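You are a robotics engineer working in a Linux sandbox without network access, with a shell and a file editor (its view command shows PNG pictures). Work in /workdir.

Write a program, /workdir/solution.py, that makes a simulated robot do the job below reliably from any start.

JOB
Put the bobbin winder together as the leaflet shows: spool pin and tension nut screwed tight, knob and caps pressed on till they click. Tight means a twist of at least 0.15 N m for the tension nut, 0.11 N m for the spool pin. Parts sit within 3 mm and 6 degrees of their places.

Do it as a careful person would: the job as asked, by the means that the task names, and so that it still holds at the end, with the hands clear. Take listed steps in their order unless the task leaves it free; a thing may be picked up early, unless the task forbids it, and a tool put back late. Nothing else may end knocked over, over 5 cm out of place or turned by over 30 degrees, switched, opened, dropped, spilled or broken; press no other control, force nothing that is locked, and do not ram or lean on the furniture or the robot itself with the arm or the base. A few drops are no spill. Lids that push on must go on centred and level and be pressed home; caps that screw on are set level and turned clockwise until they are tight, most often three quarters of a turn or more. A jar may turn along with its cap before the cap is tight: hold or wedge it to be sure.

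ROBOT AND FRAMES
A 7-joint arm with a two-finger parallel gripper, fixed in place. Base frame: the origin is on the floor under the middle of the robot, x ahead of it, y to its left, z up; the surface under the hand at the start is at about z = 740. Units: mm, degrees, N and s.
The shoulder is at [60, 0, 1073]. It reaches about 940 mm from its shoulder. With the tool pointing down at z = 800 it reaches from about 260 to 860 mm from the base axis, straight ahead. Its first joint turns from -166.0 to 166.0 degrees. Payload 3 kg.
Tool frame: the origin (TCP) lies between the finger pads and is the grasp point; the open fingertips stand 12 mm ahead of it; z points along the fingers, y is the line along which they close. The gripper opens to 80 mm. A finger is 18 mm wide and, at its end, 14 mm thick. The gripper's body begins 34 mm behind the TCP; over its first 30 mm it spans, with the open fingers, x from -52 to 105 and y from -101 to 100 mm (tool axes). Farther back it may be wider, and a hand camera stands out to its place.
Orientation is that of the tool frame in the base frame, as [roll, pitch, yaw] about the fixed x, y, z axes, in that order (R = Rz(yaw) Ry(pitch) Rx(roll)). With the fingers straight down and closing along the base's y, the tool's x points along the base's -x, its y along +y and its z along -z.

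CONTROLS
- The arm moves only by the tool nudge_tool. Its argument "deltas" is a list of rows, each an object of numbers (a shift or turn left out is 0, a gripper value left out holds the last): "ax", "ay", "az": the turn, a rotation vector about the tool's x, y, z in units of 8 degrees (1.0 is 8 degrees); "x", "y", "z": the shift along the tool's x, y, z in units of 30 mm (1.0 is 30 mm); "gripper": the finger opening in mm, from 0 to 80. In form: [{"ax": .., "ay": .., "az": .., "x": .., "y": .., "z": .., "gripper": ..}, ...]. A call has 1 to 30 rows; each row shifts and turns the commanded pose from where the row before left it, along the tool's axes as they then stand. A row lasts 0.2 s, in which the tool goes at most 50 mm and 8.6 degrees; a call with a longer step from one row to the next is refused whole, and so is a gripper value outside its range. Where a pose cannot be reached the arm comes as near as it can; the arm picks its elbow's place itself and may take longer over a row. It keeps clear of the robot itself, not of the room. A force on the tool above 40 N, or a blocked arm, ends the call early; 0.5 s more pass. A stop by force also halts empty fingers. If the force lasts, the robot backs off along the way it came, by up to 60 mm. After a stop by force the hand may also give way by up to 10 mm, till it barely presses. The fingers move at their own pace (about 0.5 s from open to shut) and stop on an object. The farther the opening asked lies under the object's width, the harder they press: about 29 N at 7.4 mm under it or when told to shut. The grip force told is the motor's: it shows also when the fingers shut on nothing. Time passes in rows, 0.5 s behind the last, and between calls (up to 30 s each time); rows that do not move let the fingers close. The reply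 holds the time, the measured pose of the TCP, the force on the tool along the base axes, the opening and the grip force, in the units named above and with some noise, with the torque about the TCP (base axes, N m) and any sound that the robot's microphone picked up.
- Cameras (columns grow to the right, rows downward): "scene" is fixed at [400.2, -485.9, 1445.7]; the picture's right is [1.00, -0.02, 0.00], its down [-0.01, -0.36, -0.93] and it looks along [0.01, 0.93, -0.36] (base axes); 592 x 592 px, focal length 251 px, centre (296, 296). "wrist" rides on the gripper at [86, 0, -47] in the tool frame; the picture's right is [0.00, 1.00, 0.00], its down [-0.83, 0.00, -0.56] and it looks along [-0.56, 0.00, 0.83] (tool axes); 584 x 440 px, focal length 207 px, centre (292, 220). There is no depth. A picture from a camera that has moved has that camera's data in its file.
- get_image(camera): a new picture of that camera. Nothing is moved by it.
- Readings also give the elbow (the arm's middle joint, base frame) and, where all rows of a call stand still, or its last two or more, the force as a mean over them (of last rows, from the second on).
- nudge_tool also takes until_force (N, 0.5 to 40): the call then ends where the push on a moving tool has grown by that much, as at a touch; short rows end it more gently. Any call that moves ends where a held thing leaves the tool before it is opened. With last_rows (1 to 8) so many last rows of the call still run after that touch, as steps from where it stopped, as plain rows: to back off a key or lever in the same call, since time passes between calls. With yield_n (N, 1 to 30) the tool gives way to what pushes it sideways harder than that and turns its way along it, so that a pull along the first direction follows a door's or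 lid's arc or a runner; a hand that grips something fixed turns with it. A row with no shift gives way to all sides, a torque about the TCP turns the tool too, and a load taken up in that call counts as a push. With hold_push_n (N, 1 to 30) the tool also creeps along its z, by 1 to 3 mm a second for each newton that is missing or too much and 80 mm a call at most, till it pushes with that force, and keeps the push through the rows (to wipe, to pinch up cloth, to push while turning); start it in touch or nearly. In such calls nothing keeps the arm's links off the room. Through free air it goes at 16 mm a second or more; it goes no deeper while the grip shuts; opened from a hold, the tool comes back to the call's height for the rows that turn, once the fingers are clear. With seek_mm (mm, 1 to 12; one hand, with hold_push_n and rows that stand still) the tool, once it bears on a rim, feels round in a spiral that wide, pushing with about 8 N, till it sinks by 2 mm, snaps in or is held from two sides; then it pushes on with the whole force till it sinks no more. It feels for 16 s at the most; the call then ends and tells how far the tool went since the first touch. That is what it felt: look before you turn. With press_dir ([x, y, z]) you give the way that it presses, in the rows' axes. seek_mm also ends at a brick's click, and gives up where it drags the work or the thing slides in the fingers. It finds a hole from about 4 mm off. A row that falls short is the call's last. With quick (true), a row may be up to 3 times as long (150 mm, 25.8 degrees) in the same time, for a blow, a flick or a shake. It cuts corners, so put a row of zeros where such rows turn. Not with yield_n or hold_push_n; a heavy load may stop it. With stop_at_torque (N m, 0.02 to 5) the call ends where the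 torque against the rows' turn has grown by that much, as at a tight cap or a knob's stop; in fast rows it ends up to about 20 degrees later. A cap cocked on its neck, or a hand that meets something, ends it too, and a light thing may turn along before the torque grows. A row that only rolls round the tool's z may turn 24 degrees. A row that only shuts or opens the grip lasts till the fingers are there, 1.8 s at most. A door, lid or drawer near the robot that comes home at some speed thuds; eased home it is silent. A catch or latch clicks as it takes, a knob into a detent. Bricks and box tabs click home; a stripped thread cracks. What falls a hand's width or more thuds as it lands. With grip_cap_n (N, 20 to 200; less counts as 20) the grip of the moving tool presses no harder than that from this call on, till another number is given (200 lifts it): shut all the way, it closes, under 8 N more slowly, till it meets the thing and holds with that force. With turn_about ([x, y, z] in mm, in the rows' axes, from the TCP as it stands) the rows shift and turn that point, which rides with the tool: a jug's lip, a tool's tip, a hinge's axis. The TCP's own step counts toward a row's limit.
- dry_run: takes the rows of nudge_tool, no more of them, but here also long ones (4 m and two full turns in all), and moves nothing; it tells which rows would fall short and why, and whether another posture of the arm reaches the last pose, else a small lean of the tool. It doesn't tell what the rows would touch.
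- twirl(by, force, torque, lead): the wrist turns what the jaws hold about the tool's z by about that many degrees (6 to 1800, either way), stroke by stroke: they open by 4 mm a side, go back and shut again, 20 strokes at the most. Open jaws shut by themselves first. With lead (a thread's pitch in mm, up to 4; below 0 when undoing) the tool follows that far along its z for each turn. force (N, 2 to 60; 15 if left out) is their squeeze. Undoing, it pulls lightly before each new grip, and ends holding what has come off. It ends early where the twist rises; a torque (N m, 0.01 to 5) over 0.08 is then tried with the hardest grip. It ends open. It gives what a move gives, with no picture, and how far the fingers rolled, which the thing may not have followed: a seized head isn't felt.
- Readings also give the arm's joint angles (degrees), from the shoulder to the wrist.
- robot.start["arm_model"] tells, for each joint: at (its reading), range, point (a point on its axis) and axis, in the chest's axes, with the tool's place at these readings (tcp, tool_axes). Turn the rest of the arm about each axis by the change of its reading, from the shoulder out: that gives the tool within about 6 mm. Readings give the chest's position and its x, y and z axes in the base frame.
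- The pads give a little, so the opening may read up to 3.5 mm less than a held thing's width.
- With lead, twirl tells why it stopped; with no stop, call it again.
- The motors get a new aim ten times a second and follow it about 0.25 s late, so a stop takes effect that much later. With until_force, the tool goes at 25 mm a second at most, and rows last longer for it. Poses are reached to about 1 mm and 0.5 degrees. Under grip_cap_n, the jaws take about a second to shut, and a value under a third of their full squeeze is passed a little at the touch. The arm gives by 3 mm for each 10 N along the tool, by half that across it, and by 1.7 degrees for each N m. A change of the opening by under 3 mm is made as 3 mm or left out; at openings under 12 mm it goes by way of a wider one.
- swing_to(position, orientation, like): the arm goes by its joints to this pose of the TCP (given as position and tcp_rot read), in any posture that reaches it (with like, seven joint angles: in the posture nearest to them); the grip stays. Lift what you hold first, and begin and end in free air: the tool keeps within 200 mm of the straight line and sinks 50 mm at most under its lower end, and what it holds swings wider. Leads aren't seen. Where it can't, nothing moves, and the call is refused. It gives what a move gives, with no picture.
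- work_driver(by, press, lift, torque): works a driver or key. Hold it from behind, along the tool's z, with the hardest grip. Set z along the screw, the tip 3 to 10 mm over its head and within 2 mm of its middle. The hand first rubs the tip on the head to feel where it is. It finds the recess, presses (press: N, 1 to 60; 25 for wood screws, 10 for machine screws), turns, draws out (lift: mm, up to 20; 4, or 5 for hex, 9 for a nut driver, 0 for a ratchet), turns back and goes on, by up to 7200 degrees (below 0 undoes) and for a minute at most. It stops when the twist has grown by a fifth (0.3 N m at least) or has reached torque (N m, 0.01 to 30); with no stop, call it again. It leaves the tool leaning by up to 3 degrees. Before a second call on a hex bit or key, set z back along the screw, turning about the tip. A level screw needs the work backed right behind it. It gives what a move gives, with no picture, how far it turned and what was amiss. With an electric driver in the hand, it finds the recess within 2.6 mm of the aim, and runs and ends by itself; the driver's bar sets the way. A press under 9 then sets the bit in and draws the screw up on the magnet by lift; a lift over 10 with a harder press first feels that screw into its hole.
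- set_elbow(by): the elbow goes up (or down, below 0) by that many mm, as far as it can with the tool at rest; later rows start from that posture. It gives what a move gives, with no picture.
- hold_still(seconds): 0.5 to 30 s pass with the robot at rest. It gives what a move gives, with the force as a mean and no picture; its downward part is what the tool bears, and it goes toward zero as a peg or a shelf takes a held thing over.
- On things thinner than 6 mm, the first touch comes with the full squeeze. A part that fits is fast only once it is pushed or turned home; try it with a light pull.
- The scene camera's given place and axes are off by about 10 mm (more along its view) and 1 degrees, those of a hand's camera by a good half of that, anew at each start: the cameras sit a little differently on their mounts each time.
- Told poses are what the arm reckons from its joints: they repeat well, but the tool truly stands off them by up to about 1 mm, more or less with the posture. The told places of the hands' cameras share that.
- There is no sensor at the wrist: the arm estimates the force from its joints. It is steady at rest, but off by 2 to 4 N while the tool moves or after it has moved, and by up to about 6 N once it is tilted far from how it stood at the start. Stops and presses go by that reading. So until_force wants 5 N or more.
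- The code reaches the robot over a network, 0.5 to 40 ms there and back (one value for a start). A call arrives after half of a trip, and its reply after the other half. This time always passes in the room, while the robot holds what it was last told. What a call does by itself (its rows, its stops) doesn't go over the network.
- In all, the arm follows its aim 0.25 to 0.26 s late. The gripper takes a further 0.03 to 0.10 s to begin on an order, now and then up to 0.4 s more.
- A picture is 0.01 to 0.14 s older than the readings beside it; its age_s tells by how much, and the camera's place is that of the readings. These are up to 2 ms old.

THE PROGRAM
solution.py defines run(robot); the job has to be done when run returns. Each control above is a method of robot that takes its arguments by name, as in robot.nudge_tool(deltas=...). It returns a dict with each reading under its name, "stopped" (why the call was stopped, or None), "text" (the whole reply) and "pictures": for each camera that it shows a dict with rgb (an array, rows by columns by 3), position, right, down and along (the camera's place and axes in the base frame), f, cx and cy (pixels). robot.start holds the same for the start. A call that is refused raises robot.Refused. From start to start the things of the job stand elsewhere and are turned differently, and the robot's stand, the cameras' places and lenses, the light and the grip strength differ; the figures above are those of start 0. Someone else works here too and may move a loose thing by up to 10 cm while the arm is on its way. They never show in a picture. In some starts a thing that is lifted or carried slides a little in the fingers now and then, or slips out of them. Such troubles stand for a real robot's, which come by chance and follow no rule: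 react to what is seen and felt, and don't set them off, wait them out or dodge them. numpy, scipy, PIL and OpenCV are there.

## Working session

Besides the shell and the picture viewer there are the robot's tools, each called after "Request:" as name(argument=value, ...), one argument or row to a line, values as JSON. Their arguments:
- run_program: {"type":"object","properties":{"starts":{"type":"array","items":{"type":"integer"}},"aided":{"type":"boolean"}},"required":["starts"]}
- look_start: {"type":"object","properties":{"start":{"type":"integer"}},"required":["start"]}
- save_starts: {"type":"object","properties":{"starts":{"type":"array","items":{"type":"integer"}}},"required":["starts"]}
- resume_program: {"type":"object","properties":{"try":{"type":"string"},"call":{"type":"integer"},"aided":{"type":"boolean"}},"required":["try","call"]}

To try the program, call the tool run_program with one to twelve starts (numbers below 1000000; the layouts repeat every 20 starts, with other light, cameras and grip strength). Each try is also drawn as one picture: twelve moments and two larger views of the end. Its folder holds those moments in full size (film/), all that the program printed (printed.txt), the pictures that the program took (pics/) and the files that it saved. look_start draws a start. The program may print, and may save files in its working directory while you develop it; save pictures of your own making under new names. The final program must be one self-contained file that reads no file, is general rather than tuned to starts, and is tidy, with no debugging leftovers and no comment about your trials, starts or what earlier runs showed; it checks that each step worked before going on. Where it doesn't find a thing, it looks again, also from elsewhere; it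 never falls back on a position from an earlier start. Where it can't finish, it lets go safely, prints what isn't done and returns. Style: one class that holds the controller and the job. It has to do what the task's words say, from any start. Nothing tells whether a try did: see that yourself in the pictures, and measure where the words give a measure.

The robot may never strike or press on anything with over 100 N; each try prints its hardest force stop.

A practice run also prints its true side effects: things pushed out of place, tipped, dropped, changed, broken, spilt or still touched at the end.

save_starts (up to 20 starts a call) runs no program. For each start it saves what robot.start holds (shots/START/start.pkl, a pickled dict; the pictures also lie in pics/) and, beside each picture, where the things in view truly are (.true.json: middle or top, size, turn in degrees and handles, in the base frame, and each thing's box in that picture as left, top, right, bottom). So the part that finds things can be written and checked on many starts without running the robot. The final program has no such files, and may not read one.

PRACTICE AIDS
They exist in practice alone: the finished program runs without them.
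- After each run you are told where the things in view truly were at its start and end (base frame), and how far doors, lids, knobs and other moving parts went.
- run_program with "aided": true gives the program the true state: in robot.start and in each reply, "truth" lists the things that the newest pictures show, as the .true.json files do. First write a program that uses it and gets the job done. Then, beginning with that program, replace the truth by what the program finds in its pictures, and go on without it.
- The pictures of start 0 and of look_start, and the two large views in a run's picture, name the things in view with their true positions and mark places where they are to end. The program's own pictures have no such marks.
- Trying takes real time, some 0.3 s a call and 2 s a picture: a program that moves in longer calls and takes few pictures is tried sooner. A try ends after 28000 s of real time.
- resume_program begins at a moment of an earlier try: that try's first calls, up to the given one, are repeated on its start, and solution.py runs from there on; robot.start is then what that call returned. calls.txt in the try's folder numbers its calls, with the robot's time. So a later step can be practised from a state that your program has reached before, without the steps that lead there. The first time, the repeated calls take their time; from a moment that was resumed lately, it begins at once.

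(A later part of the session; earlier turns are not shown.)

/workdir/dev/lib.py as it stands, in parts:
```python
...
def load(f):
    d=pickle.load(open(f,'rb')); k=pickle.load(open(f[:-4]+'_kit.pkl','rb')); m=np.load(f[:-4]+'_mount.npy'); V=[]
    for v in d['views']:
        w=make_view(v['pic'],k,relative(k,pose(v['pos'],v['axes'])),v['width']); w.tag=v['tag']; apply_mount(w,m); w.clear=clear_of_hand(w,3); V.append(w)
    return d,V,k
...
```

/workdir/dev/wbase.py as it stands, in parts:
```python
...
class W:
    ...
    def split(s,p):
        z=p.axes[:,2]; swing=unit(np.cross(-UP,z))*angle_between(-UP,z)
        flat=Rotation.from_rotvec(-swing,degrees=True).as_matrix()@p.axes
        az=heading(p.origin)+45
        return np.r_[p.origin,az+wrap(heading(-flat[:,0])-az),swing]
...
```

Request:
run_program(
  starts=[890,1566,3725,5015,7380,11221,19642,36004,58267,81112,340994,908176],
  aided=false,
)

```text
start 890: the program ran to its end; ended at 1499 s after 849 calls; force stops 0; side effects: none; picture: runs/056_start890/film.png
truly, at the start (base frame, mm): drive wheel middle [544.0, 339.0, 761.0], turned -45.0 degrees; winder spindle middle [417.0, 255.0, 768.0], turned -45.0 degrees; steel bobbin middle [385.0, 202.0, 745.0], turned -17.0 degrees; tension disc middle [396.0, 516.0, 760.0], turned -45.0 degrees; tension disc middle [435.0, 477.0, 760.0], turned -45.0 degrees; tension spring middle [350.0, 562.0, 755.0], turned -45.0 degrees; spool felt middle [477.0, 434.0, 760.0], turned -45.0 degrees; orange spool middle [119.0, 499.0, 770.0], turned 98.0 degrees; hub cap middle [318.0, 277.0, 747.0], turned 108.0 degrees; crank knob middle [463.0, 301.0, 764.0], turned 135.0 degrees; tension nut middle [241.0, 402.0, 755.0], turned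 -63.0 degrees; spool pin middle [192.0, 504.0, 756.0], turned -140.0 degrees; spool cap middle [172.0, 579.0, 755.0], turned -94.0 degrees; green bobbin middle [1.0, 614.0, 745.0], turned 135.0 degrees; yellow bobbin middle [46.0, 658.0, 745.0], turned 135.0 degrees; thread wax middle [91.0, 703.0, 750.0], turned 135.0 degrees
truly, at the end (base frame, mm): drive wheel middle [394.0, 372.0, 785.0], turned -45.0 degrees; winder spindle middle [353.0, 412.0, 792.0], turned -20.0 degrees; steel bobbin middle [353.0, 412.0, 803.0], turned 89.0 degrees; tension disc middle [305.0, 423.0, 794.0], turned 44.0 degrees; tension disc middle [305.0, 424.0, 797.0], turned 47.0 degrees; spool felt middle [308.0, 483.0, 787.0], turned -144.0 degrees; orange spool middle [308.0, 484.0, 812.0], turned 73.0 degrees; hub cap middle [393.0, 371.0, 804.0], turned 157.0 degrees; crank knob middle [418.0, 348.0, 801.0], turned 170.0 degrees; tension nut middle [304.0, 424.0, 821.0], turned -23.0 degrees; spool cap middle [307.0, 484.0, 842.0], turned -113.0 degrees; winder base middle [351.0, 413.0, 789.0], turned -44.0 degrees; work board middle [440.0, 503.0, 749.0], turned -45.0 degrees; winder leaflet middle [527.0, 590.0, 881.0], turned -45.0 degrees; yellow bobbin middle [46.0, 658.0, 745.0], turned 135.0 degrees
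spool felt: the spool felt has slipped in the fingers
The bobbin winder is assembled.

start 1566: the program ran to its end; ended at 1696 s after 973 calls; force stops 0; side effects: none; picture: runs/056_start1566/film.png
truly, at the start (base frame, mm): drive wheel middle [438.0, 375.0, 761.0], turned -45.0 degrees; winder spindle middle [290.0, 279.0, 768.0], turned -99.0 degrees; steel bobbin middle [207.0, 318.0, 745.0], turned 16.0 degrees; tension disc middle [290.0, 552.0, 760.0], turned -45.0 degrees; tension disc middle [329.0, 513.0, 760.0], turned -45.0 degrees; spool felt middle [371.0, 469.0, 760.0], turned -45.0 degrees; orange spool middle [180.0, 667.0, 770.0], turned 57.0 degrees; hub cap middle [389.0, 290.0, 755.0], turned 135.0 degrees; crank knob middle [188.0, 385.0, 757.0], turned -140.0 degrees; tension nut middle [118.0, 459.0, 755.0], turned 52.0 degrees; spool pin middle [70.0, 494.0, 756.0], turned -138.0 degrees; spool cap middle [127.0, 651.0, 755.0], turned 104.0 degrees; folded green t-shirt middle [569.0, 173.0, 771.0], turned -44.0 degrees; folded grey t-shirt middle [573.0, 183.0, 750.0], turned -46.0 degrees; winder leaflet middle [420.0, 625.0, 881.0], turned -45.0 degrees; winder base middle [244.0, 449.0, 789.0], turned -45.0 degrees
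truly, at the end (base frame, mm): drive wheel middle [287.0, 407.0, 785.0], turned -44.0 degrees; winder spindle middle [247.0, 447.0, 792.0], turned -22.0 degrees; steel bobbin middle [247.0, 447.0, 803.0], turned 67.0 degrees; tension disc middle [199.0, 460.0, 797.0], turned 38.0 degrees; tension disc middle [199.0, 460.0, 794.0], turned 59.0 degrees; spool felt middle [201.0, 520.0, 787.0], turned 36.0 degrees; orange spool middle [202.0, 520.0, 812.0], turned 121.0 degrees; hub cap middle [287.0, 407.0, 804.0], turned -95.0 degrees; crank knob middle [311.0, 383.0, 801.0], turned -28.0 degrees; tension nut middle [198.0, 460.0, 821.0], turned 111.0 degrees; spool cap middle [202.0, 520.0, 842.0], turned 58.0 degrees; winder base middle [244.0, 449.0, 789.0], turned -45.0 degrees; work board middle [333.0, 538.0, 749.0], turned -45.0 degrees; winder leaflet middle [420.0, 625.0, 881.0], turned -45.0 degrees; yellow bobbin middle [-60.0, 694.0, 745.0], turned 135.0 degrees; green bobbin middle [-105.0, 649.0, 745.0], turned 135.0 degrees
bobbin: the bobbin has slipped in the fingers
spool pin: the spool pin has slipped in the fingers
The bobbin winder is assembled.

start 3725: the program ran to its end; ended at 1528 s after 843 calls; force stops 0; side effects: none; picture: runs/056_start3725/film.png
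truly, at the start (base frame, mm): drive wheel middle [615.0, 410.0, 761.0], turned -45.0 degrees; winder spindle middle [401.0, 384.0, 768.0], turned 71.0 degrees; steel bobbin middle [482.0, 289.0, 753.0], turned 30.0 degrees; tension disc middle [467.0, 587.0, 760.0], turned -45.0 degrees; tension disc middle [506.0, 548.0, 760.0], turned -45.0 degrees; tension spring middle [404.0, 654.0, 755.0], turned -51.0 degrees; spool felt middle [548.0, 504.0, 760.0], turned -45.0 degrees; orange spool middle [299.0, 629.0, 770.0], turned 39.0 degrees; hub cap middle [437.0, 322.0, 755.0], turned -41.0 degrees; crank knob middle [285.0, 575.0, 757.0], turned 16.0 degrees; tension nut middle [234.0, 545.0, 755.0], turned 168.0 degrees; spool pin middle [361.0, 658.0, 786.0], turned 135.0 degrees; spool cap middle [317.0, 713.0, 755.0], turned -45.0 degrees; green bobbin middle [72.0, 684.0, 745.0], turned 135.0 degrees; blue bobbin middle [28.0, 728.0, 745.0], turned 135.0 degrees; yellow bobbin middle [117.0, 729.0, 745.0], turned 135.0 degrees
truly, at the end (base frame, mm): drive wheel middle [463.0, 444.0, 785.0], turned -45.0 degrees; winder spindle middle [422.0, 484.0, 792.0], turned -23.0 degrees; steel bobbin middle [422.0, 484.0, 803.0], turned 104.0 degrees; tension disc middle [374.0, 496.0, 794.0], turned 48.0 degrees; tension disc middle [374.0, 496.0, 797.0], turned 48.0 degrees; tension spring middle [374.0, 496.0, 806.0], turned -5.0 degrees; spool felt middle [377.0, 556.0, 787.0], turned 29.0 degrees; orange spool middle [377.0, 557.0, 812.0], turned 46.0 degrees; hub cap middle [463.0, 444.0, 804.0], turned -31.0 degrees; crank knob middle [487.0, 420.0, 801.0], turned -66.0 degrees; tension nut middle [374.0, 496.0, 821.0], turned 177.0 degrees; spool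 cap middle [377.0, 556.0, 842.0], turned -116.0 degrees; winder base middle [420.0, 486.0, 789.0], turned -44.0 degrees; work board middle [509.0, 574.0, 749.0], turned -45.0 degrees; winder leaflet middle [597.0, 661.0, 881.0], turned -45.0 degrees; yellow bobbin middle [117.0, 729.0, 745.0], turned 135.0 degrees
spool pin: the spool pin has slipped in the fingers
The bobbin winder is assembled.

start 5015: the program ran to its end; ended at 1734 s after 940 calls; force stops 0; side effects: none; picture: runs/056_start5015/film.png
truly, at the start (base frame, mm): drive wheel middle [615.0, 339.0, 761.0], turned -45.0 degrees; winder spindle middle [488.0, 255.0, 768.0], turned -45.0 degrees; steel bobbin middle [467.0, 194.0, 745.0], turned 94.0 degrees; tension disc middle [467.0, 516.0, 760.0], turned -45.0 degrees; tension disc middle [506.0, 477.0, 760.0], turned -45.0 degrees; tension spring middle [425.0, 525.0, 755.0], turned -118.0 degrees; spool felt middle [548.0, 434.0, 760.0], turned -45.0 degrees; orange spool middle [395.0, 303.0, 770.0], turned 103.0 degrees; hub cap middle [526.0, 147.0, 747.0], turned -5.0 degrees; crank knob middle [534.0, 301.0, 764.0], turned 135.0 degrees; tension nut middle [295.0, 517.0, 755.0], turned 56.0 degrees; spool pin middle [385.0, 619.0, 756.0], turned 173.0 degrees; spool cap middle [283.0, 648.0, 747.0], turned -28.0 degrees; winder base middle [421.0, 414.0, 789.0], turned -45.0 degrees; work board middle [509.0, 502.0, 749.0], turned -45.0 degrees; winder leaflet middle [597.0, 590.0, 881.0], turned -45.0 degrees
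truly, at the end (base frame, mm): drive wheel middle [466.0, 378.0, 785.0], turned -42.0 degrees; winder spindle middle [425.0, 417.0, 792.0], turned 163.0 degrees; steel bobbin middle [425.0, 417.0, 803.0], turned -158.0 degrees; tension disc middle [377.0, 429.0, 797.0], turned 13.0 degrees; spool felt middle [380.0, 489.0, 787.0], turned 20.0 degrees; orange spool middle [380.0, 490.0, 812.0], turned 134.0 degrees; hub cap middle [466.0, 378.0, 804.0], turned -24.0 degrees; crank knob middle [491.0, 355.0, 801.0], turned 141.0 degrees; tension nut middle [377.0, 429.0, 821.0], turned -37.0 degrees; spool cap middle [379.0, 489.0, 842.0], turned -73.0 degrees; winder base middle [423.0, 419.0, 789.0], turned -44.0 degrees; work board middle [512.0, 509.0, 749.0], turned -45.0 degrees; winder leaflet middle [607.0, 599.0, 881.0], turned -47.0 degrees; yellow bobbin middle [117.0, 658.0, 745.0], turned 135.0 degrees
spool pin: something is in the way of the spool pin
spool cap: the spool cap does not go on its post
The bobbin winder is assembled.

start 7380: the program ran to its end; ended at 1444 s after 813 calls; force stops 0; side effects: none; picture: runs/056_start7380/film.png
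truly, at the start (base frame, mm): drive wheel middle [544.0, 269.0, 761.0], turned -45.0 degrees; winder spindle middle [417.0, 184.0, 768.0], turned -45.0 degrees; steel bobbin middle [265.0, 295.0, 753.0], turned 166.0 degrees; tension disc middle [396.0, 445.0, 760.0], turned -45.0 degrees; tension disc middle [435.0, 407.0, 760.0], turned -45.0 degrees; tension spring middle [240.0, 429.0, 755.0], turned -136.0 degrees; spool felt middle [477.0, 363.0, 760.0], turned -45.0 degrees; orange spool middle [165.0, 306.0, 755.0], turned -47.0 degrees; hub cap middle [347.0, 173.0, 747.0], turned -78.0 degrees; crank knob middle [463.0, 230.0, 764.0], turned 135.0 degrees; tension nut middle [255.0, 478.0, 755.0], turned -111.0 degrees; spool pin middle [207.0, 399.0, 756.0], turned -138.0 degrees; spool cap middle [152.0, 518.0, 747.0], turned 56.0 degrees; winder leaflet middle [526.0, 519.0, 881.0], turned -45.0 degrees; winder base middle [350.0, 343.0, 789.0], turned -45.0 degrees; work board middle [438.0, 431.0, 749.0], turned -45.0 degrees
truly, at the end (base frame, mm): drive wheel middle [393.0, 301.0, 785.0], turned -44.0 degrees; winder spindle middle [352.0, 341.0, 792.0], turned 11.0 degrees; steel bobbin middle [353.0, 341.0, 803.0], turned -59.0 degrees; tension disc middle [304.0, 353.0, 797.0], turned 12.0 degrees; spool felt middle [307.0, 414.0, 787.0], turned 33.0 degrees; orange spool middle [308.0, 413.0, 812.0], turned 23.0 degrees; hub cap middle [393.0, 301.0, 804.0], turned -21.0 degrees; crank knob middle [418.0, 277.0, 801.0], turned 166.0 degrees; tension nut middle [304.0, 353.0, 821.0], turned -174.0 degrees; spool cap middle [307.0, 413.0, 842.0], turned 17.0 degrees; winder base middle [350.0, 343.0, 789.0], turned -44.0 degrees; work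 board middle [439.0, 431.0, 749.0], turned -45.0 degrees; winder leaflet middle [526.0, 519.0, 881.0], turned -45.0 degrees; yellow bobbin middle [46.0, 588.0, 745.0], turned 135.0 degrees
The bobbin winder is assembled.

start 11221: the program ran to its end; ended at 1562 s after 845 calls; force stops 0; side effects: none; picture: runs/056_start11221/film.png
truly, at the start (base frame, mm): drive wheel middle [474.0, 339.0, 761.0], turned -45.0 degrees; winder spindle middle [346.0, 255.0, 768.0], turned -45.0 degrees; steel bobbin middle [330.0, 208.0, 752.0], turned -54.0 degrees; tension disc middle [325.0, 516.0, 760.0], turned -45.0 degrees; tension disc middle [364.0, 477.0, 760.0], turned -45.0 degrees; spool felt middle [407.0, 434.0, 760.0], turned -45.0 degrees; orange spool middle [170.0, 719.0, 755.0], turned 26.0 degrees; hub cap middle [369.0, 147.0, 747.0], turned 75.0 degrees; crank knob middle [300.0, 274.0, 757.0], turned 14.0 degrees; tension nut middle [113.0, 470.0, 755.0], turned 180.0 degrees; spool pin middle [252.0, 589.0, 756.0], turned -102.0 degrees; spool cap middle [192.0, 329.0, 747.0], turned 164.0 degrees; folded green t-shirt middle [604.0, 138.0, 771.0], turned -44.0 degrees; folded grey t-shirt middle [609.0, 148.0, 750.0], turned -46.0 degrees
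truly, at the end (base frame, mm): drive wheel middle [322.0, 372.0, 785.0], turned -43.0 degrees; winder spindle middle [280.0, 412.0, 792.0], turned 1.0 degrees; steel bobbin middle [280.0, 412.0, 803.0], turned -56.0 degrees; tension disc middle [233.0, 423.0, 797.0], turned 6.0 degrees; spool felt middle [235.0, 484.0, 787.0], turned 42.0 degrees; orange spool middle [235.0, 484.0, 812.0], turned -156.0 degrees; hub cap middle [322.0, 372.0, 804.0], turned -133.0 degrees; crank knob middle [347.0, 348.0, 801.0], turned -42.0 degrees; tension nut middle [233.0, 423.0, 821.0], turned 147.0 degrees; spool cap middle [235.0, 483.0, 842.0], turned -142.0 degrees; winder base middle [279.0, 414.0, 789.0], turned -44.0 degrees; work board middle [368.0, 502.0, 749.0], turned -45.0 degrees; winder leaflet middle [456.0, 590.0, 881.0], turned -45.0 degrees; yellow bobbin middle [-25.0, 658.0, 745.0], turned 135.0 degrees; green bobbin middle [-69.0, 614.0, 745.0], turned 135.0 degrees
The bobbin winder is assembled.

start 19642: the program ran to its end; ended at 1411 s after 796 calls; force stops 0; side effects: none; picture: runs/056_start19642/film.png
truly, at the start (base frame, mm): drive wheel middle [509.0, 445.0, 761.0], turned -45.0 degrees; winder spindle middle [382.0, 361.0, 768.0], turned -45.0 degrees; steel bobbin middle [412.0, 288.0, 753.0], turned -37.0 degrees; tension disc middle [361.0, 622.0, 760.0], turned -45.0 degrees; tension disc middle [400.0, 583.0, 760.0], turned -45.0 degrees; tension spring middle [237.0, 634.0, 755.0], turned 125.0 degrees; spool felt middle [442.0, 540.0, 760.0], turned -45.0 degrees; orange spool middle [229.0, 772.0, 770.0], turned -82.0 degrees; hub cap middle [460.0, 361.0, 755.0], turned 135.0 degrees; crank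 knob middle [428.0, 407.0, 764.0], turned 135.0 degrees; tension nut middle [213.0, 663.0, 755.0], turned 117.0 degrees; spool pin middle [206.0, 495.0, 755.0], turned -121.0 degrees; spool cap middle [285.0, 390.0, 752.0], turned -49.0 degrees; folded green t-shirt middle [640.0, 244.0, 771.0], turned -44.0 degrees; folded grey t-shirt middle [644.0, 254.0, 750.0], turned -46.0 degrees
truly, at the end (base frame, mm): drive wheel middle [357.0, 478.0, 785.0], turned -44.0 degrees; winder spindle middle [316.0, 518.0, 792.0], turned 6.0 degrees; steel bobbin middle [316.0, 517.0, 803.0], turned 155.0 degrees; tension disc middle [268.0, 530.0, 797.0], turned 38.0 degrees; tension spring middle [267.0, 530.0, 806.0], turned 86.0 degrees; spool felt middle [271.0, 590.0, 787.0], turned 41.0 degrees; orange spool middle [270.0, 590.0, 812.0], turned 0.0 degrees; hub cap middle [357.0, 478.0, 804.0], turned 95.0 degrees; crank knob middle [381.0, 454.0, 801.0], turned 175.0 degrees; tension nut middle [268.0, 529.0, 821.0], turned 95.0 degrees; spool cap middle [271.0, 590.0, 842.0], turned 28.0 degrees; winder base middle [314.0, 519.0, 789.0], turned -44.0 degrees; work board middle [403.0, 608.0, 749.0], turned -45.0 degrees; winder leaflet middle [491.0, 696.0, 881.0], turned -45.0 degrees; yellow bobbin middle [11.0, 764.0, 745.0], turned 135.0 degrees
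The bobbin winder is assembled.

start 36004: the program ran to its end; ended at 1478 s after 853 calls; force stops 0; side effects: none; picture: runs/056_start36004/film.png
truly, at the start (base frame, mm): drive wheel middle [509.0, 304.0, 761.0], turned -45.0 degrees; winder spindle middle [382.0, 219.0, 768.0], turned -45.0 degrees; steel bobbin middle [408.0, 138.0, 753.0], turned 134.0 degrees; tension disc middle [361.0, 481.0, 760.0], turned -45.0 degrees; tension disc middle [400.0, 442.0, 760.0], turned -45.0 degrees; tension spring middle [332.0, 541.0, 755.0], turned 34.0 degrees; spool felt middle [442.0, 398.0, 760.0], turned -45.0 degrees; orange spool middle [44.0, 475.0, 762.0], turned -28.0 degrees; hub cap middle [296.0, 266.0, 755.0], turned 62.0 degrees; crank knob middle [428.0, 265.0, 764.0], turned 135.0 degrees; tension nut middle [214.0, 512.0, 755.0], turned 108.0 degrees; spool pin middle [284.0, 570.0, 756.0], turned -92.0 degrees; spool cap middle [252.0, 308.0, 755.0], turned 124.0 degrees; thread wax middle [55.0, 668.0, 750.0], turned 135.0 degrees; green spool middle [100.0, 712.0, 762.0], turned 135.0 degrees; yellow bobbin middle [11.0, 623.0, 745.0], turned 135.0 degrees
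truly, at the end (base frame, mm): drive wheel middle [357.0, 337.0, 785.0], turned -43.0 degrees; winder spindle middle [316.0, 377.0, 792.0], turned 38.0 degrees; steel bobbin middle [317.0, 377.0, 803.0], turned -31.0 degrees; tension disc middle [269.0, 389.0, 794.0], turned 40.0 degrees; tension disc middle [269.0, 389.0, 797.0], turned 50.0 degrees; spool felt middle [271.0, 450.0, 787.0], turned 43.0 degrees; orange spool middle [272.0, 450.0, 812.0], turned -43.0 degrees; hub cap middle [357.0, 337.0, 804.0], turned 129.0 degrees; crank knob middle [382.0, 314.0, 801.0], turned 166.0 degrees; tension nut middle [268.0, 389.0, 821.0], turned 74.0 degrees; spool cap middle [271.0, 449.0, 842.0], turned -174.0 degrees; winder base middle [314.0, 379.0, 789.0], turned -45.0 degrees; work board middle [404.0, 467.0, 749.0], turned -45.0 degrees; winder leaflet middle [496.0, 556.0, 881.0], turned -46.0 degrees; yellow bobbin middle [11.0, 623.0, 745.0], turned 135.0 degrees
tension nut: the fingers have missed the tension nut
The bobbin winder is assembled.

start 58267: the program ran to its end; ended at 1507 s after 839 calls; force stops 0; side effects: none; picture: runs/056_start58267/film.png
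truly, at the start (base frame, mm): drive wheel middle [474.0, 410.0, 761.0], turned -45.0 degrees; winder spindle middle [346.0, 325.0, 768.0], turned -45.0 degrees; steel bobbin middle [378.0, 209.0, 745.0], turned 168.0 degrees; tension disc middle [325.0, 587.0, 760.0], turned -45.0 degrees; tension disc middle [364.0, 548.0, 760.0], turned -45.0 degrees; tension spring middle [255.0, 673.0, 755.0], turned 38.0 degrees; spool felt middle [407.0, 504.0, 760.0], turned -45.0 degrees; orange spool middle [107.0, 487.0, 762.0], turned 115.0 degrees; hub cap middle [203.0, 418.0, 755.0], turned 103.0 degrees; crank knob middle [197.0, 602.0, 757.0], turned -147.0 degrees; tension nut middle [128.0, 545.0, 755.0], turned 156.0 degrees; spool pin middle [263.0, 633.0, 756.0], turned 139.0 degrees; spool cap middle [226.0, 371.0, 747.0], turned -126.0 degrees; green bobbin middle [-69.0, 684.0, 745.0], turned 135.0 degrees; winder base middle [279.0, 484.0, 789.0], turned -45.0 degrees
truly, at the end (base frame, mm): drive wheel middle [322.0, 443.0, 785.0], turned -44.0 degrees; winder spindle middle [282.0, 484.0, 792.0], turned -8.0 degrees; steel bobbin middle [281.0, 484.0, 803.0], turned -13.0 degrees; tension disc middle [234.0, 496.0, 797.0], turned 50.0 degrees; tension disc middle [234.0, 495.0, 794.0], turned 14.0 degrees; tension spring middle [235.0, 495.0, 806.0], turned 104.0 degrees; spool felt middle [236.0, 556.0, 787.0], turned 30.0 degrees; orange spool middle [236.0, 556.0, 812.0], turned 86.0 degrees; hub cap middle [322.0, 443.0, 804.0], turned 172.0 degrees; crank knob middle [346.0, 420.0, 801.0], turned -44.0 degrees; tension nut middle [234.0, 496.0, 821.0], turned 141.0 degrees; spool cap middle [237.0, 556.0, 842.0], turned -55.0 degrees; winder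 base middle [280.0, 485.0, 789.0], turned -45.0 degrees; work board middle [369.0, 574.0, 749.0], turned -45.0 degrees; winder leaflet middle [456.0, 661.0, 881.0], turned -45.0 degrees; yellow bobbin middle [-25.0, 729.0, 745.0], turned 135.0 degrees
The bobbin winder is assembled.

start 81112: the program ran to its end; ended at 1493 s after 843 calls; force stops 0; side effects: none; picture: runs/056_start81112/film.png
truly, at the start (base frame, mm): drive wheel middle [509.0, 304.0, 761.0], turned -45.0 degrees; winder spindle middle [299.0, 268.0, 768.0], turned 171.0 degrees; steel bobbin middle [387.0, 161.0, 753.0], turned 78.0 degrees; tension disc middle [361.0, 481.0, 760.0], turned -45.0 degrees; tension disc middle [400.0, 442.0, 760.0], turned -45.0 degrees; spool felt middle [442.0, 398.0, 760.0], turned -45.0 degrees; orange spool middle [193.0, 323.0, 766.0], turned -52.0 degrees; hub cap middle [333.0, 187.0, 747.0], turned 96.0 degrees; crank knob middle [428.0, 265.0, 764.0], turned 135.0 degrees; tension nut middle [234.0, 513.0, 755.0], turned -98.0 degrees; spool pin middle [166.0, 435.0, 756.0], turned 3.0 degrees; spool cap middle [231.0, 593.0, 755.0], turned -25.0 degrees; folded green t-shirt middle [640.0, 103.0, 771.0], turned -44.0 degrees; folded grey t-shirt middle [644.0, 113.0, 750.0], turned -46.0 degrees; winder base middle [315.0, 378.0, 789.0], turned -45.0 degrees
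truly, at the end (base frame, mm): drive wheel middle [358.0, 336.0, 785.0], turned -45.0 degrees; winder spindle middle [317.0, 376.0, 792.0], turned -138.0 degrees; steel bobbin middle [317.0, 376.0, 803.0], turned 134.0 degrees; tension disc middle [269.0, 388.0, 794.0], turned 58.0 degrees; tension disc middle [269.0, 388.0, 797.0], turned 3.0 degrees; spool felt middle [272.0, 447.0, 787.0], turned 26.0 degrees; orange spool middle [271.0, 447.0, 812.0], turned -27.0 degrees; hub cap middle [358.0, 336.0, 804.0], turned 137.0 degrees; crank knob middle [382.0, 312.0, 801.0], turned 175.0 degrees; tension nut middle [269.0, 387.0, 821.0], turned -161.0 degrees; spool cap middle [271.0, 448.0, 842.0], turned 23.0 degrees; winder base middle [315.0, 378.0, 789.0], turned -44.0 degrees; work board middle [404.0, 467.0, 749.0], turned -45.0 degrees; winder leaflet middle [491.0, 554.0, 881.0], turned -45.0 degrees; yellow bobbin middle [11.0, 623.0, 745.0], turned 135.0 degrees; green bobbin middle [-34.0, 578.0, 745.0], turned 135.0 degrees
tension disc: the tension disc has slipped in the fingers
The bobbin winder is assembled.

start 340994: the program ran to its end; ended at 1490 s after 836 calls; force stops 0; side effects: none; picture: runs/056_start340994/film.png
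truly, at the start (base frame, mm): drive wheel middle [509.0, 304.0, 761.0], turned -45.0 degrees; winder spindle middle [382.0, 219.0, 768.0], turned -45.0 degrees; steel bobbin middle [410.0, 118.0, 745.0], turned 81.0 degrees; tension disc middle [361.0, 481.0, 760.0], turned -45.0 degrees; tension disc middle [400.0, 442.0, 760.0], turned -45.0 degrees; tension spring middle [215.0, 358.0, 755.0], turned -132.0 degrees; spool felt middle [442.0, 398.0, 760.0], turned -45.0 degrees; orange spool middle [214.0, 585.0, 770.0], turned -165.0 degrees; hub cap middle [231.0, 302.0, 751.0], turned -80.0 degrees; crank knob middle [428.0, 265.0, 764.0], turned 135.0 degrees; tension nut middle [310.0, 509.0, 755.0], turned -127.0 degrees; spool pin middle [258.0, 517.0, 756.0], turned -39.0 degrees; spool cap middle [185.0, 541.0, 755.0], turned 32.0 degrees; folded green t-shirt middle [640.0, 103.0, 771.0], turned -44.0 degrees; folded grey t-shirt middle [644.0, 113.0, 750.0], turned -46.0 degrees; winder base middle [315.0, 378.0, 789.0], turned -45.0 degrees
truly, at the end (base frame, mm): drive wheel middle [359.0, 332.0, 785.0], turned -42.0 degrees; winder spindle middle [317.0, 371.0, 792.0], turned 21.0 degrees; steel bobbin middle [317.0, 371.0, 803.0], turned -70.0 degrees; tension disc middle [269.0, 383.0, 797.0], turned 16.0 degrees; spool felt middle [271.0, 443.0, 787.0], turned 42.0 degrees; orange spool middle [271.0, 443.0, 812.0], turned -136.0 degrees; hub cap middle [359.0, 331.0, 804.0], turned -17.0 degrees; crank knob middle [384.0, 309.0, 801.0], turned 155.0 degrees; tension nut middle [269.0, 382.0, 821.0], turned -59.0 degrees; spool cap middle [271.0, 442.0, 842.0], turned 41.0 degrees; winder base middle [315.0, 373.0, 789.0], turned -44.0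 degrees; work board middle [405.0, 463.0, 749.0], turned -45.0 degrees; winder leaflet middle [492.0, 551.0, 881.0], turned -45.0 degrees; yellow bobbin middle [11.0, 623.0, 745.0], turned 135.0 degrees; green bobbin middle [-34.0, 578.0, 745.0], turned 135.0 degrees
The bobbin winder is assembled.

start 908176: the program ran to its end; ended at 1471 s after 851 calls; force stops 0; side effects: none; picture: runs/056_start908176/film.png
truly, at the start (base frame, mm): drive wheel middle [525.0, -145.0, 761.0], turned -90.0 degrees; winder spindle middle [355.0, 64.0, 768.0], turned -141.0 degrees; steel bobbin middle [340.0, -154.0, 753.0], turned -112.0 degrees; tension disc middle [545.0, 85.0, 760.0], turned -90.0 degrees; tension disc middle [545.0, 30.0, 760.0], turned -90.0 degrees; tension spring middle [566.0, 138.0, 755.0], turned 134.0 degrees; spool felt middle [544.0, -31.0, 760.0], turned -90.0 degrees; orange spool middle [526.0, 309.0, 762.0], turned 106.0 degrees; hub cap middle [328.0, -90.0, 752.0], turned 25.0 degrees; crank knob middle [440.0, -115.0, 764.0], turned 90.0 degrees; tension nut middle [351.0, 3.0, 755.0], turned -171.0 degrees; spool pin middle [468.0, 181.0, 756.0], turned -31.0 degrees; spool cap middle [416.0, 275.0, 755.0], turned 154.0 degrees; yellow bobbin middle [398.0, 433.0, 745.0], turned 90.0 degrees; green bobbin middle [335.0, 433.0, 745.0], turned 90.0 degrees; thread wax middle [461.0, 433.0, 750.0], turned 90.0 degrees
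truly, at the end (base frame, mm): drive wheel middle [441.0, -15.0, 785.0], turned -88.0 degrees; winder spindle middle [441.0, 42.0, 792.0], turned -38.0 degrees; steel bobbin middle [440.0, 41.0, 803.0], turned -56.0 degrees; tension disc middle [415.0, 85.0, 797.0], turned 2.0 degrees; tension disc middle [415.0, 85.0, 794.0], turned -41.0 degrees; spool felt middle [460.0, 125.0, 787.0], turned -16.0 degrees; orange spool middle [459.0, 124.0, 812.0], turned 70.0 degrees; hub cap middle [441.0, -15.0, 804.0], turned 2.0 degrees; crank knob middle [442.0, -49.0, 801.0], turned 128.0 degrees; tension nut middle [415.0, 84.0, 821.0], turned -132.0 degrees; spool cap middle [460.0, 125.0, 842.0], turned 144.0 degrees; winder base middle [441.0, 45.0, 789.0], turned -89.0 degrees; work board middle [566.0, 44.0, 749.0], turned -90.0 degrees; winder leaflet middle [690.0, 43.0, 881.0], turned -90.0 degrees; yellow bobbin middle [398.0, 433.0, 745.0], turned 90.0 degrees; green bobbin middle [335.0, 433.0, 745.0], turned 90.0 degrees
The bobbin winder is assembled.
```

```bash
cd /workdir; python3 - <<'EOF'
import glob,json,numpy as np,cv2
nut={890:(304,424),1566:(198,460),3725:(374,496),5015:(377,429),7380:(304,353),11221:(233,423),19642:(268,529),36004:(268,389),58267:(234,496),81112:(269,387),340994:(269,382),908176:(415,84)}
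tiles=[]
for s,xy in nut.items():
    fs=sorted(glob.glob(f'runs/056_start{s}/pics/*_wrist.png'),key=lambda f:int(f.split('/')[-1].split('_')[0]))[-8:]
    best=None
    for f in fs:
        j=json.load(open(f[:-4]+'.json')); P=np.array([*xy,804.])-j['position']
        x,y,z=(P@np.array(j[k]) for k in('right','down','along')); u,v=j['cx']+j['f']*x/z,j['cy']+j['f']*y/z
        side=np.linalg.norm(P[:2])/abs(P[2])
        if z>0 and 50<u<534 and 50<v<290 and(best is None or side/np.linalg.norm(P)>best[0]): best=(side/np.linalg.norm(P),f,u,v,z,j['f'])
    _,f,u,v,z,F=best; r=int(45*F/z); im=cv2.copyMakeBorder(cv2.imread(f),200,200,200,200,0)
    t=cv2.resize(im[int(v)+200-r:int(v)+200+r,int(u)+200-r:int(u)+200+r],(300,300),interpolation=cv2.INTER_CUBIC)
    cv2.putText(t,str(s),(4,18),0,0.6,(0,255,255),2); tiles.append(t)
cv2.imwrite('v/stack056.png',np.vstack([np.hstack(tiles[i:i+4]) for i in(0,4,8)]))
EOF
for s in 890 5015 908176; do echo == $s; n=$(grep -n twirl runs/056_start$s/calls.txt | tail -1 | cut -d: -f1); grep twirl runs/056_start$s/calls.txt | awk '{printf "%s ",$1}'; echo; sed -n "$((n+9)),$((n+85))p" runs/056_start$s/calls.txt | awk 'NR>1{printf "%s:%.1f%s ", $1,$2-p,substr($4,1,1)} {p=$2}'; echo; done
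```

```text
== 890
456 457 458 560 561 562 
572:0.1d 573:0.0d 574:1.1n 575:1.1n 576:4.1n 577:1.4n 578:2.9n 579:1.1n 580:1.1n 581:1.1n 582:1.1n 583:1.1n 584:1.1n 585:1.1n 586:1.2n 587:1.1n 588:1.1n 589:1.1n 590:1.7n 591:1.1n 592:1.1n 593:1.1n 594:1.2n 595:1.1n 596:1.1n 597:1.1n 598:1.1n 599:1.1n 600:1.7n 601:1.1n 602:1.2n 603:1.1n 604:1.1n 605:1.1n 606:1.1n 607:1.1n 608:1.7n 609:1.1n 610:1.2n 611:1.1n 612:1.1n 613:1.1n 614:1.1n 615:1.1n 616:1.1n 617:1.1n 618:1.1n 619:1.4n 620:0.0d 621:1.3n 622:3.9n 623:1.2n 624:0.0g 625:0.0d 626:2.5n 627:1.1n 628:0.0g 629:1.7d 630:1.1n 631:1.1n 632:2.5n 633:1.1n 634:1.1n 635:1.5n 636:2.4n 637:1.1n 638:1.3n 639:0.1d 640:0.0d 641:1.1n 642:1.0n 643:1.2n 644:1.1n 645:1.3n 646:2.5n 647:0.0g 
== 5015
453 454 455 638 639 640 641 
651:0.0d 652:0.0d 653:1.1n 654:1.2n 655:3.9n 656:1.3n 657:1.2n 658:3.1n 659:1.1n 660:1.2n 661:1.1n 662:1.1n 663:1.1n 664:1.2n 665:1.1n 666:1.1n 667:1.7n 668:1.2n 669:1.1n 670:1.2n 671:1.1n 672:1.1n 673:1.1n 674:1.2n 675:1.1n 676:1.1n 677:1.8n 678:1.1n 679:1.1n 680:1.1n 681:1.2n 682:1.1n 683:1.1n 684:1.2n 685:1.7n 686:1.1n 687:1.1n 688:1.2n 689:1.1n 690:1.1n 691:1.1n 692:1.2n 693:1.1n 694:1.1n 695:1.2n 696:1.1n 697:1.3n 698:0.1d 699:1.3n 700:3.9n 701:1.2n 702:0.0g 703:0.0d 704:2.6n 705:1.1n 706:0.0g 707:1.4d 708:1.1n 709:1.2n 710:2.5n 711:1.1n 712:1.2n 713:1.1n 714:1.1n 715:1.1n 716:1.7n 717:1.9n 718:1.6n 719:1.6n 720:0.0d 721:0.1d 722:1.1n 723:3.9n 724:1.2n 725:0.0g 726:2.5n 
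== 908176
516 517 518 620 621 622 
632:0.1d 633:0.0d 634:1.1n 635:1.1n 636:4.1n 637:1.4n 638:1.1n 639:2.9n 640:1.1n 641:1.1n 642:1.2n 643:1.1n 644:1.1n 645:1.1n 646:1.1n 647:1.1n 648:1.1n 649:1.2n 650:1.1n 651:1.1n 652:1.1n 653:1.7n 654:1.1n 655:1.1n 656:1.2n 657:1.1n 658:1.1n 659:1.1n 660:1.1n 661:1.2n 662:1.1n 663:1.7n 664:1.1n 665:1.1n 666:1.1n 667:1.2n 668:1.1n 669:1.1n 670:1.1n 671:1.1n 672:1.1n 673:1.7n 674:1.2n 675:1.1n 676:1.1n 677:1.1n 678:1.1n 679:1.1n 680:1.2n 681:1.1n 682:1.1n 683:1.1n 684:1.1n 685:1.1n 686:1.0n 687:1.1n 688:1.1n 689:0.0d 690:1.4n 691:3.9n 692:0.8s 693:1.1n 694:0.0g 695:0.1d 696:2.5n 697:1.1n 698:0.0g 699:1.9d 700:1.1n 701:1.1n 702:2.5n 703:1.2s 704:1.1n 705:1.5n 706:2.4n 707:1.6n 
```

View /workdir/v/stack056.png

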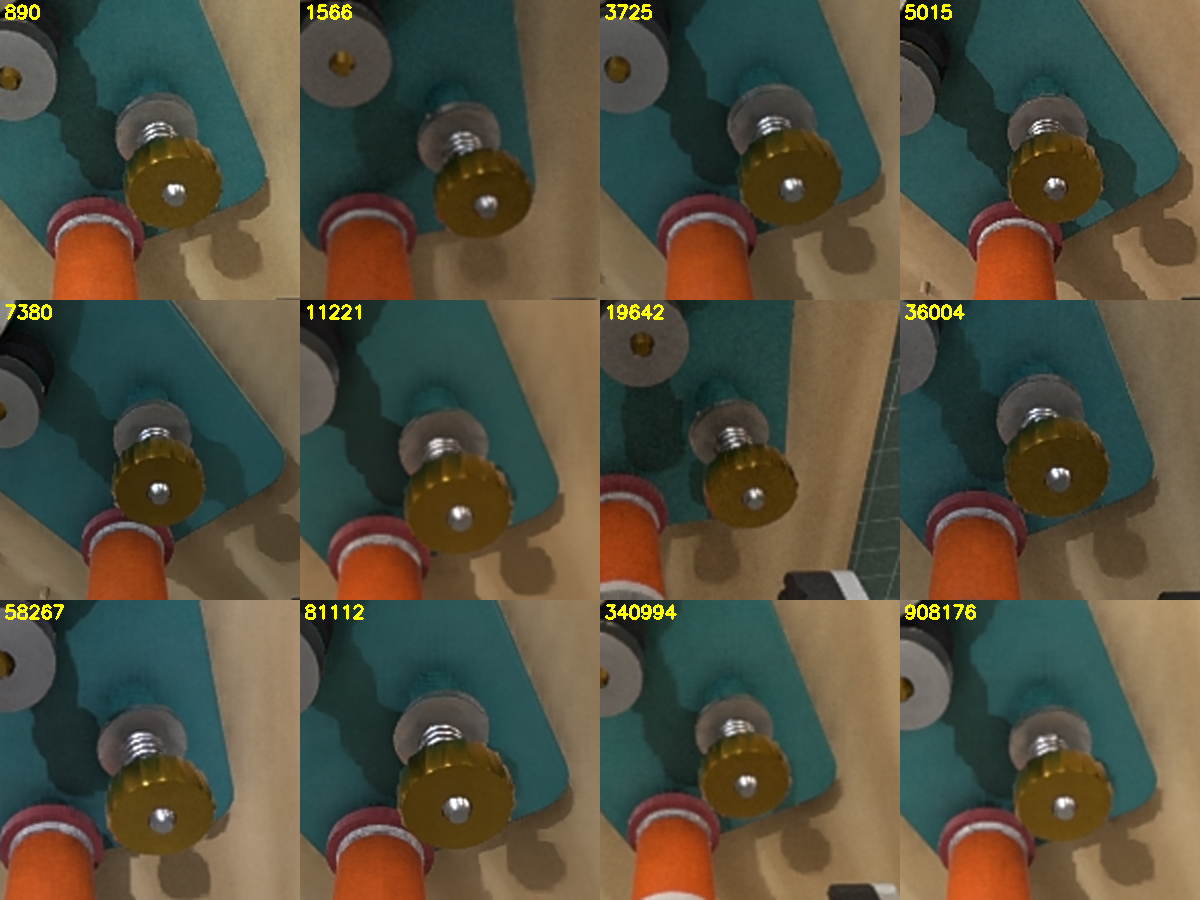

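```bash
cd /workdir; cat > solution.py <<'EOF'
import numpy as np
from scipy.spatial.transform import Rotation
def run(robot):
    np.set_printoptions(precision=2,suppress=True,linewidth=200)
    o=robot.start; R=Rotation.from_euler('xyz',o['tcp_rot'],degrees=True).as_matrix()
    name='spool pin' if R[2,2]>-0.9 else 'tension nut'
    def yaw():
        p=robot.get_image(camera='wrist'); t={t['name']:t for t in p.get('truth') or []}
        return t[name]['yaw']-t.get('winder base',{}).get('yaw',0)
    y0=yaw()
    def rel(): return (yaw()-y0+180)%360-180
    def grip(w): return robot.nudge_tool(deltas=[{'gripper':float(w)},{'x':0.},{'x':0.}])
    def turn(a,n=3):
        v=R.T@np.array([0,0,a])/8/n
        return robot.nudge_tool(deltas=[dict(ax=v[0],ay=v[1],az=v[2])]*n+[{'x':0.}]*1)
    def sweeps(N,regrip=False):
        T=[]
        for k in range(N):
            if regrip: grip(36)
            turn(24,6)
            if regrip: grip(0)
            T.append([turn(-8)['wrist_torque'][2] for i in range(3)])
        return np.array(T)
    print(name,'width',o['width'])
    grip(36); B=sweeps(9); grip(0); A=sweeps(6,True) if name=='spool pin' else sweeps(9)
    print('twist (last = end position)',A.mean(0)-B.mean(),'sd',A.std(0).mean().round(2),'part turned by',rel())
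EOF
```

```text
(no output)
```

Request:
resume_program(
  try="056_start890",
  call=458,
  aided=true,
)

```text
start 890: the program ran to its end; ended at 889 s after 76 calls; force stops 0; side effects: bw nut is still touched; picture: runs/057_start890/film.png
truly, at the start (base frame, mm): drive wheel middle [544.0, 339.0, 761.0], turned -45.0 degrees; winder spindle middle [417.0, 255.0, 768.0], turned -45.0 degrees; steel bobbin middle [385.0, 202.0, 745.0], turned -17.0 degrees; tension disc middle [396.0, 516.0, 760.0], turned -45.0 degrees; tension disc middle [435.0, 477.0, 760.0], turned -45.0 degrees; tension spring middle [350.0, 562.0, 755.0], turned -45.0 degrees; spool felt middle [477.0, 434.0, 760.0], turned -45.0 degrees; orange spool middle [119.0, 499.0, 770.0], turned 98.0 degrees; hub cap middle [318.0, 277.0, 747.0], turned 108.0 degrees; crank knob middle [463.0, 301.0, 764.0], turned 135.0 degrees; tension nut middle [241.0, 402.0, 755.0], turned -63.0 degrees; spool pin middle [192.0, 504.0, 756.0], turned -140.0 degrees; spool cap middle [172.0, 579.0, 755.0], turned -94.0 degrees; green bobbin middle [1.0, 614.0, 745.0], turned 135.0 degrees; yellow bobbin middle [46.0, 658.0, 745.0], turned 135.0 degrees; thread wax middle [91.0, 703.0, 750.0], turned 135.0 degrees
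truly, at the end (base frame, mm): drive wheel middle [393.0, 372.0, 785.0], turned -45.0 degrees; winder spindle middle [352.0, 412.0, 792.0], turned -20.0 degrees; steel bobbin middle [353.0, 412.0, 803.0], turned 89.0 degrees; tension disc middle [305.0, 423.0, 794.0], turned 44.0 degrees; tension disc middle [305.0, 424.0, 797.0], turned 46.0 degrees; tension spring middle [305.0, 424.0, 806.0], turned 10.0 degrees; spool felt middle [478.0, 434.0, 760.0], turned -45.0 degrees; orange spool middle [121.0, 499.0, 770.0], turned 98.0 degrees; hub cap middle [393.0, 371.0, 804.0], turned 157.0 degrees; crank knob middle [417.0, 348.0, 801.0], turned 170.0 degrees; tension nut middle [304.0, 423.0, 821.0], turned -23.0 degrees; spool pin middle [192.0, 506.0, 756.0], turned 165.0 degrees; spool cap middle [173.0, 580.0, 755.0], turned -94.0 degrees; winder base middle [350.0, 413.0, 789.0], turned -44.0 degrees; work board middle [439.0, 503.0, 749.0], turned -45.0 degrees; winder leaflet middle [527.0, 590.0, 881.0], turned -45.0 degrees
tension nut width 37.6
twist (last = end position) [0.13 0.19 0.29] sd 0.08 part turned by 0.0
```

Request:
resume_program(
  try="056_start908176",
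  call=518,
  aided=true,
)

```text
start 908176: the program ran to its end; ended at 964 s after 76 calls; force stops 0; side effects: bw nut is still touched; picture: runs/058_start908176/film.png
truly, at the start (base frame, mm): drive wheel middle [525.0, -145.0, 761.0], turned -90.0 degrees; winder spindle middle [355.0, 64.0, 768.0], turned -141.0 degrees; steel bobbin middle [340.0, -154.0, 753.0], turned -112.0 degrees; tension disc middle [545.0, 85.0, 760.0], turned -90.0 degrees; tension disc middle [545.0, 30.0, 760.0], turned -90.0 degrees; tension spring middle [566.0, 138.0, 755.0], turned 134.0 degrees; spool felt middle [544.0, -31.0, 760.0], turned -90.0 degrees; orange spool middle [526.0, 309.0, 762.0], turned 106.0 degrees; hub cap middle [328.0, -90.0, 752.0], turned 25.0 degrees; crank knob middle [440.0, -115.0, 764.0], turned 90.0 degrees; tension nut middle [351.0, 3.0, 755.0], turned -171.0 degrees; spool pin middle [468.0, 181.0, 756.0], turned -31.0 degrees; spool cap middle [416.0, 275.0, 755.0], turned 154.0 degrees; yellow bobbin middle [398.0, 433.0, 745.0], turned 90.0 degrees; green bobbin middle [335.0, 433.0, 745.0], turned 90.0 degrees; thread wax middle [461.0, 433.0, 750.0], turned 90.0 degrees
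truly, at the end (base frame, mm): drive wheel middle [441.0, -16.0, 785.0], turned -89.0 degrees; winder spindle middle [441.0, 41.0, 792.0], turned -39.0 degrees; steel bobbin middle [440.0, 41.0, 803.0], turned -56.0 degrees; tension disc middle [415.0, 84.0, 797.0], turned 1.0 degrees; tension disc middle [415.0, 84.0, 794.0], turned -41.0 degrees; tension spring middle [416.0, 84.0, 806.0], turned -160.0 degrees; spool felt middle [545.0, -32.0, 760.0], turned -90.0 degrees; orange spool middle [526.0, 309.0, 762.0], turned 106.0 degrees; hub cap middle [441.0, -16.0, 804.0], turned 2.0 degrees; crank knob middle [442.0, -50.0, 801.0], turned 128.0 degrees; tension nut middle [415.0, 84.0, 821.0], turned -135.0 degrees; spool cap middle [417.0, 274.0, 755.0], turned 153.0 degrees; winder base middle [440.0, 44.0, 789.0], turned -90.0 degrees; work board middle [566.0, 44.0, 749.0], turned -90.0 degrees; winder leaflet middle [690.0, 44.0, 881.0], turned -90.0 degrees; yellow bobbin middle [398.0, 433.0, 745.0], turned 90.0 degrees
tension nut width 37.4
twist (last = end position) [0.21 0.34 0.37] sd 0.11 part turned by -3.0
```

Request:
resume_program(
  try="056_start5015",
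  call=694,
  aided=true,
)

```text
start 5015: the program ran to its end; ended at 1495 s after 76 calls; force stops 0; side effects: bw pin is still touched; picture: runs/059_start5015/film.png
truly, at the start (base frame, mm): drive wheel middle [615.0, 339.0, 761.0], turned -45.0 degrees; winder spindle middle [488.0, 255.0, 768.0], turned -45.0 degrees; steel bobbin middle [467.0, 194.0, 745.0], turned 94.0 degrees; tension disc middle [467.0, 516.0, 760.0], turned -45.0 degrees; tension disc middle [506.0, 477.0, 760.0], turned -45.0 degrees; tension spring middle [425.0, 525.0, 755.0], turned -118.0 degrees; spool felt middle [548.0, 434.0, 760.0], turned -45.0 degrees; orange spool middle [395.0, 303.0, 770.0], turned 103.0 degrees; hub cap middle [526.0, 147.0, 747.0], turned -5.0 degrees; crank knob middle [534.0, 301.0, 764.0], turned 135.0 degrees; tension nut middle [295.0, 517.0, 755.0], turned 56.0 degrees; spool pin middle [385.0, 619.0, 756.0], turned 173.0 degrees; spool cap middle [283.0, 648.0, 747.0], turned -28.0 degrees; winder base middle [421.0, 414.0, 789.0], turned -45.0 degrees; work board middle [509.0, 502.0, 749.0], turned -45.0 degrees; winder leaflet middle [597.0, 590.0, 881.0], turned -45.0 degrees
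truly, at the end (base frame, mm): drive wheel middle [470.0, 380.0, 785.0], turned -43.0 degrees; winder spindle middle [428.0, 419.0, 792.0], turned 163.0 degrees; steel bobbin middle [429.0, 419.0, 803.0], turned -158.0 degrees; tension disc middle [381.0, 432.0, 794.0], turned 41.0 degrees; tension disc middle [381.0, 431.0, 797.0], turned 13.0 degrees; tension spring middle [382.0, 431.0, 806.0], turned -57.0 degrees; spool felt middle [555.0, 442.0, 760.0], turned -45.0 degrees; orange spool middle [402.0, 312.0, 770.0], turned 103.0 degrees; hub cap middle [470.0, 380.0, 804.0], turned -25.0 degrees; crank knob middle [495.0, 357.0, 801.0], turned 141.0 degrees; tension nut middle [381.0, 431.0, 821.0], turned -37.0 degrees; spool pin middle [383.0, 492.0, 806.0], turned 51.0 degrees; winder base middle [427.0, 421.0, 789.0], turned -44.0 degrees; work board middle [516.0, 510.0, 749.0], turned -45.0 degrees; winder leaflet middle [612.0, 600.0, 881.0], turned -47.0 degrees; thread wax middle [161.0, 703.0, 750.0], turned 135.0 degrees
spool pin width 21.1
twist (last = end position) [0.13 0.19 0.27] sd 0.09 part turned by 0.0
```

```bash
cd /workdir; cp old/final_056.py solution.py; md5sum solution.py runs/056_start890/solution.py; grep -nE "open\(|pickle|truth|import " solution.py; grep -n "print(" solution.py; awk 'length>120' solution.py | wc -l; tail -4 solution.py
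```

```text
7aeb311e496238a302bf2ad0100e92b3  solution.py
7aeb311e496238a302bf2ad0100e92b3  runs/056_start890/solution.py
2:from functools import cache
3:from itertools import product
4:from types import SimpleNamespace
6:import cv2
7:import numpy as np
8:from scipy.optimize import least_squares
9:from scipy.spatial.transform import Rotation
1787:                print(f"{step.name}: {mishap}")
1808:            print("The bobbin winder is assembled.")
1810:            print(f"Stopped: {failure}. Not done: {', '.join(step.name for step in to_do) or 'the last check'}.")
0


def run(robot):
    WinderAssembly(robot).assemble()
```

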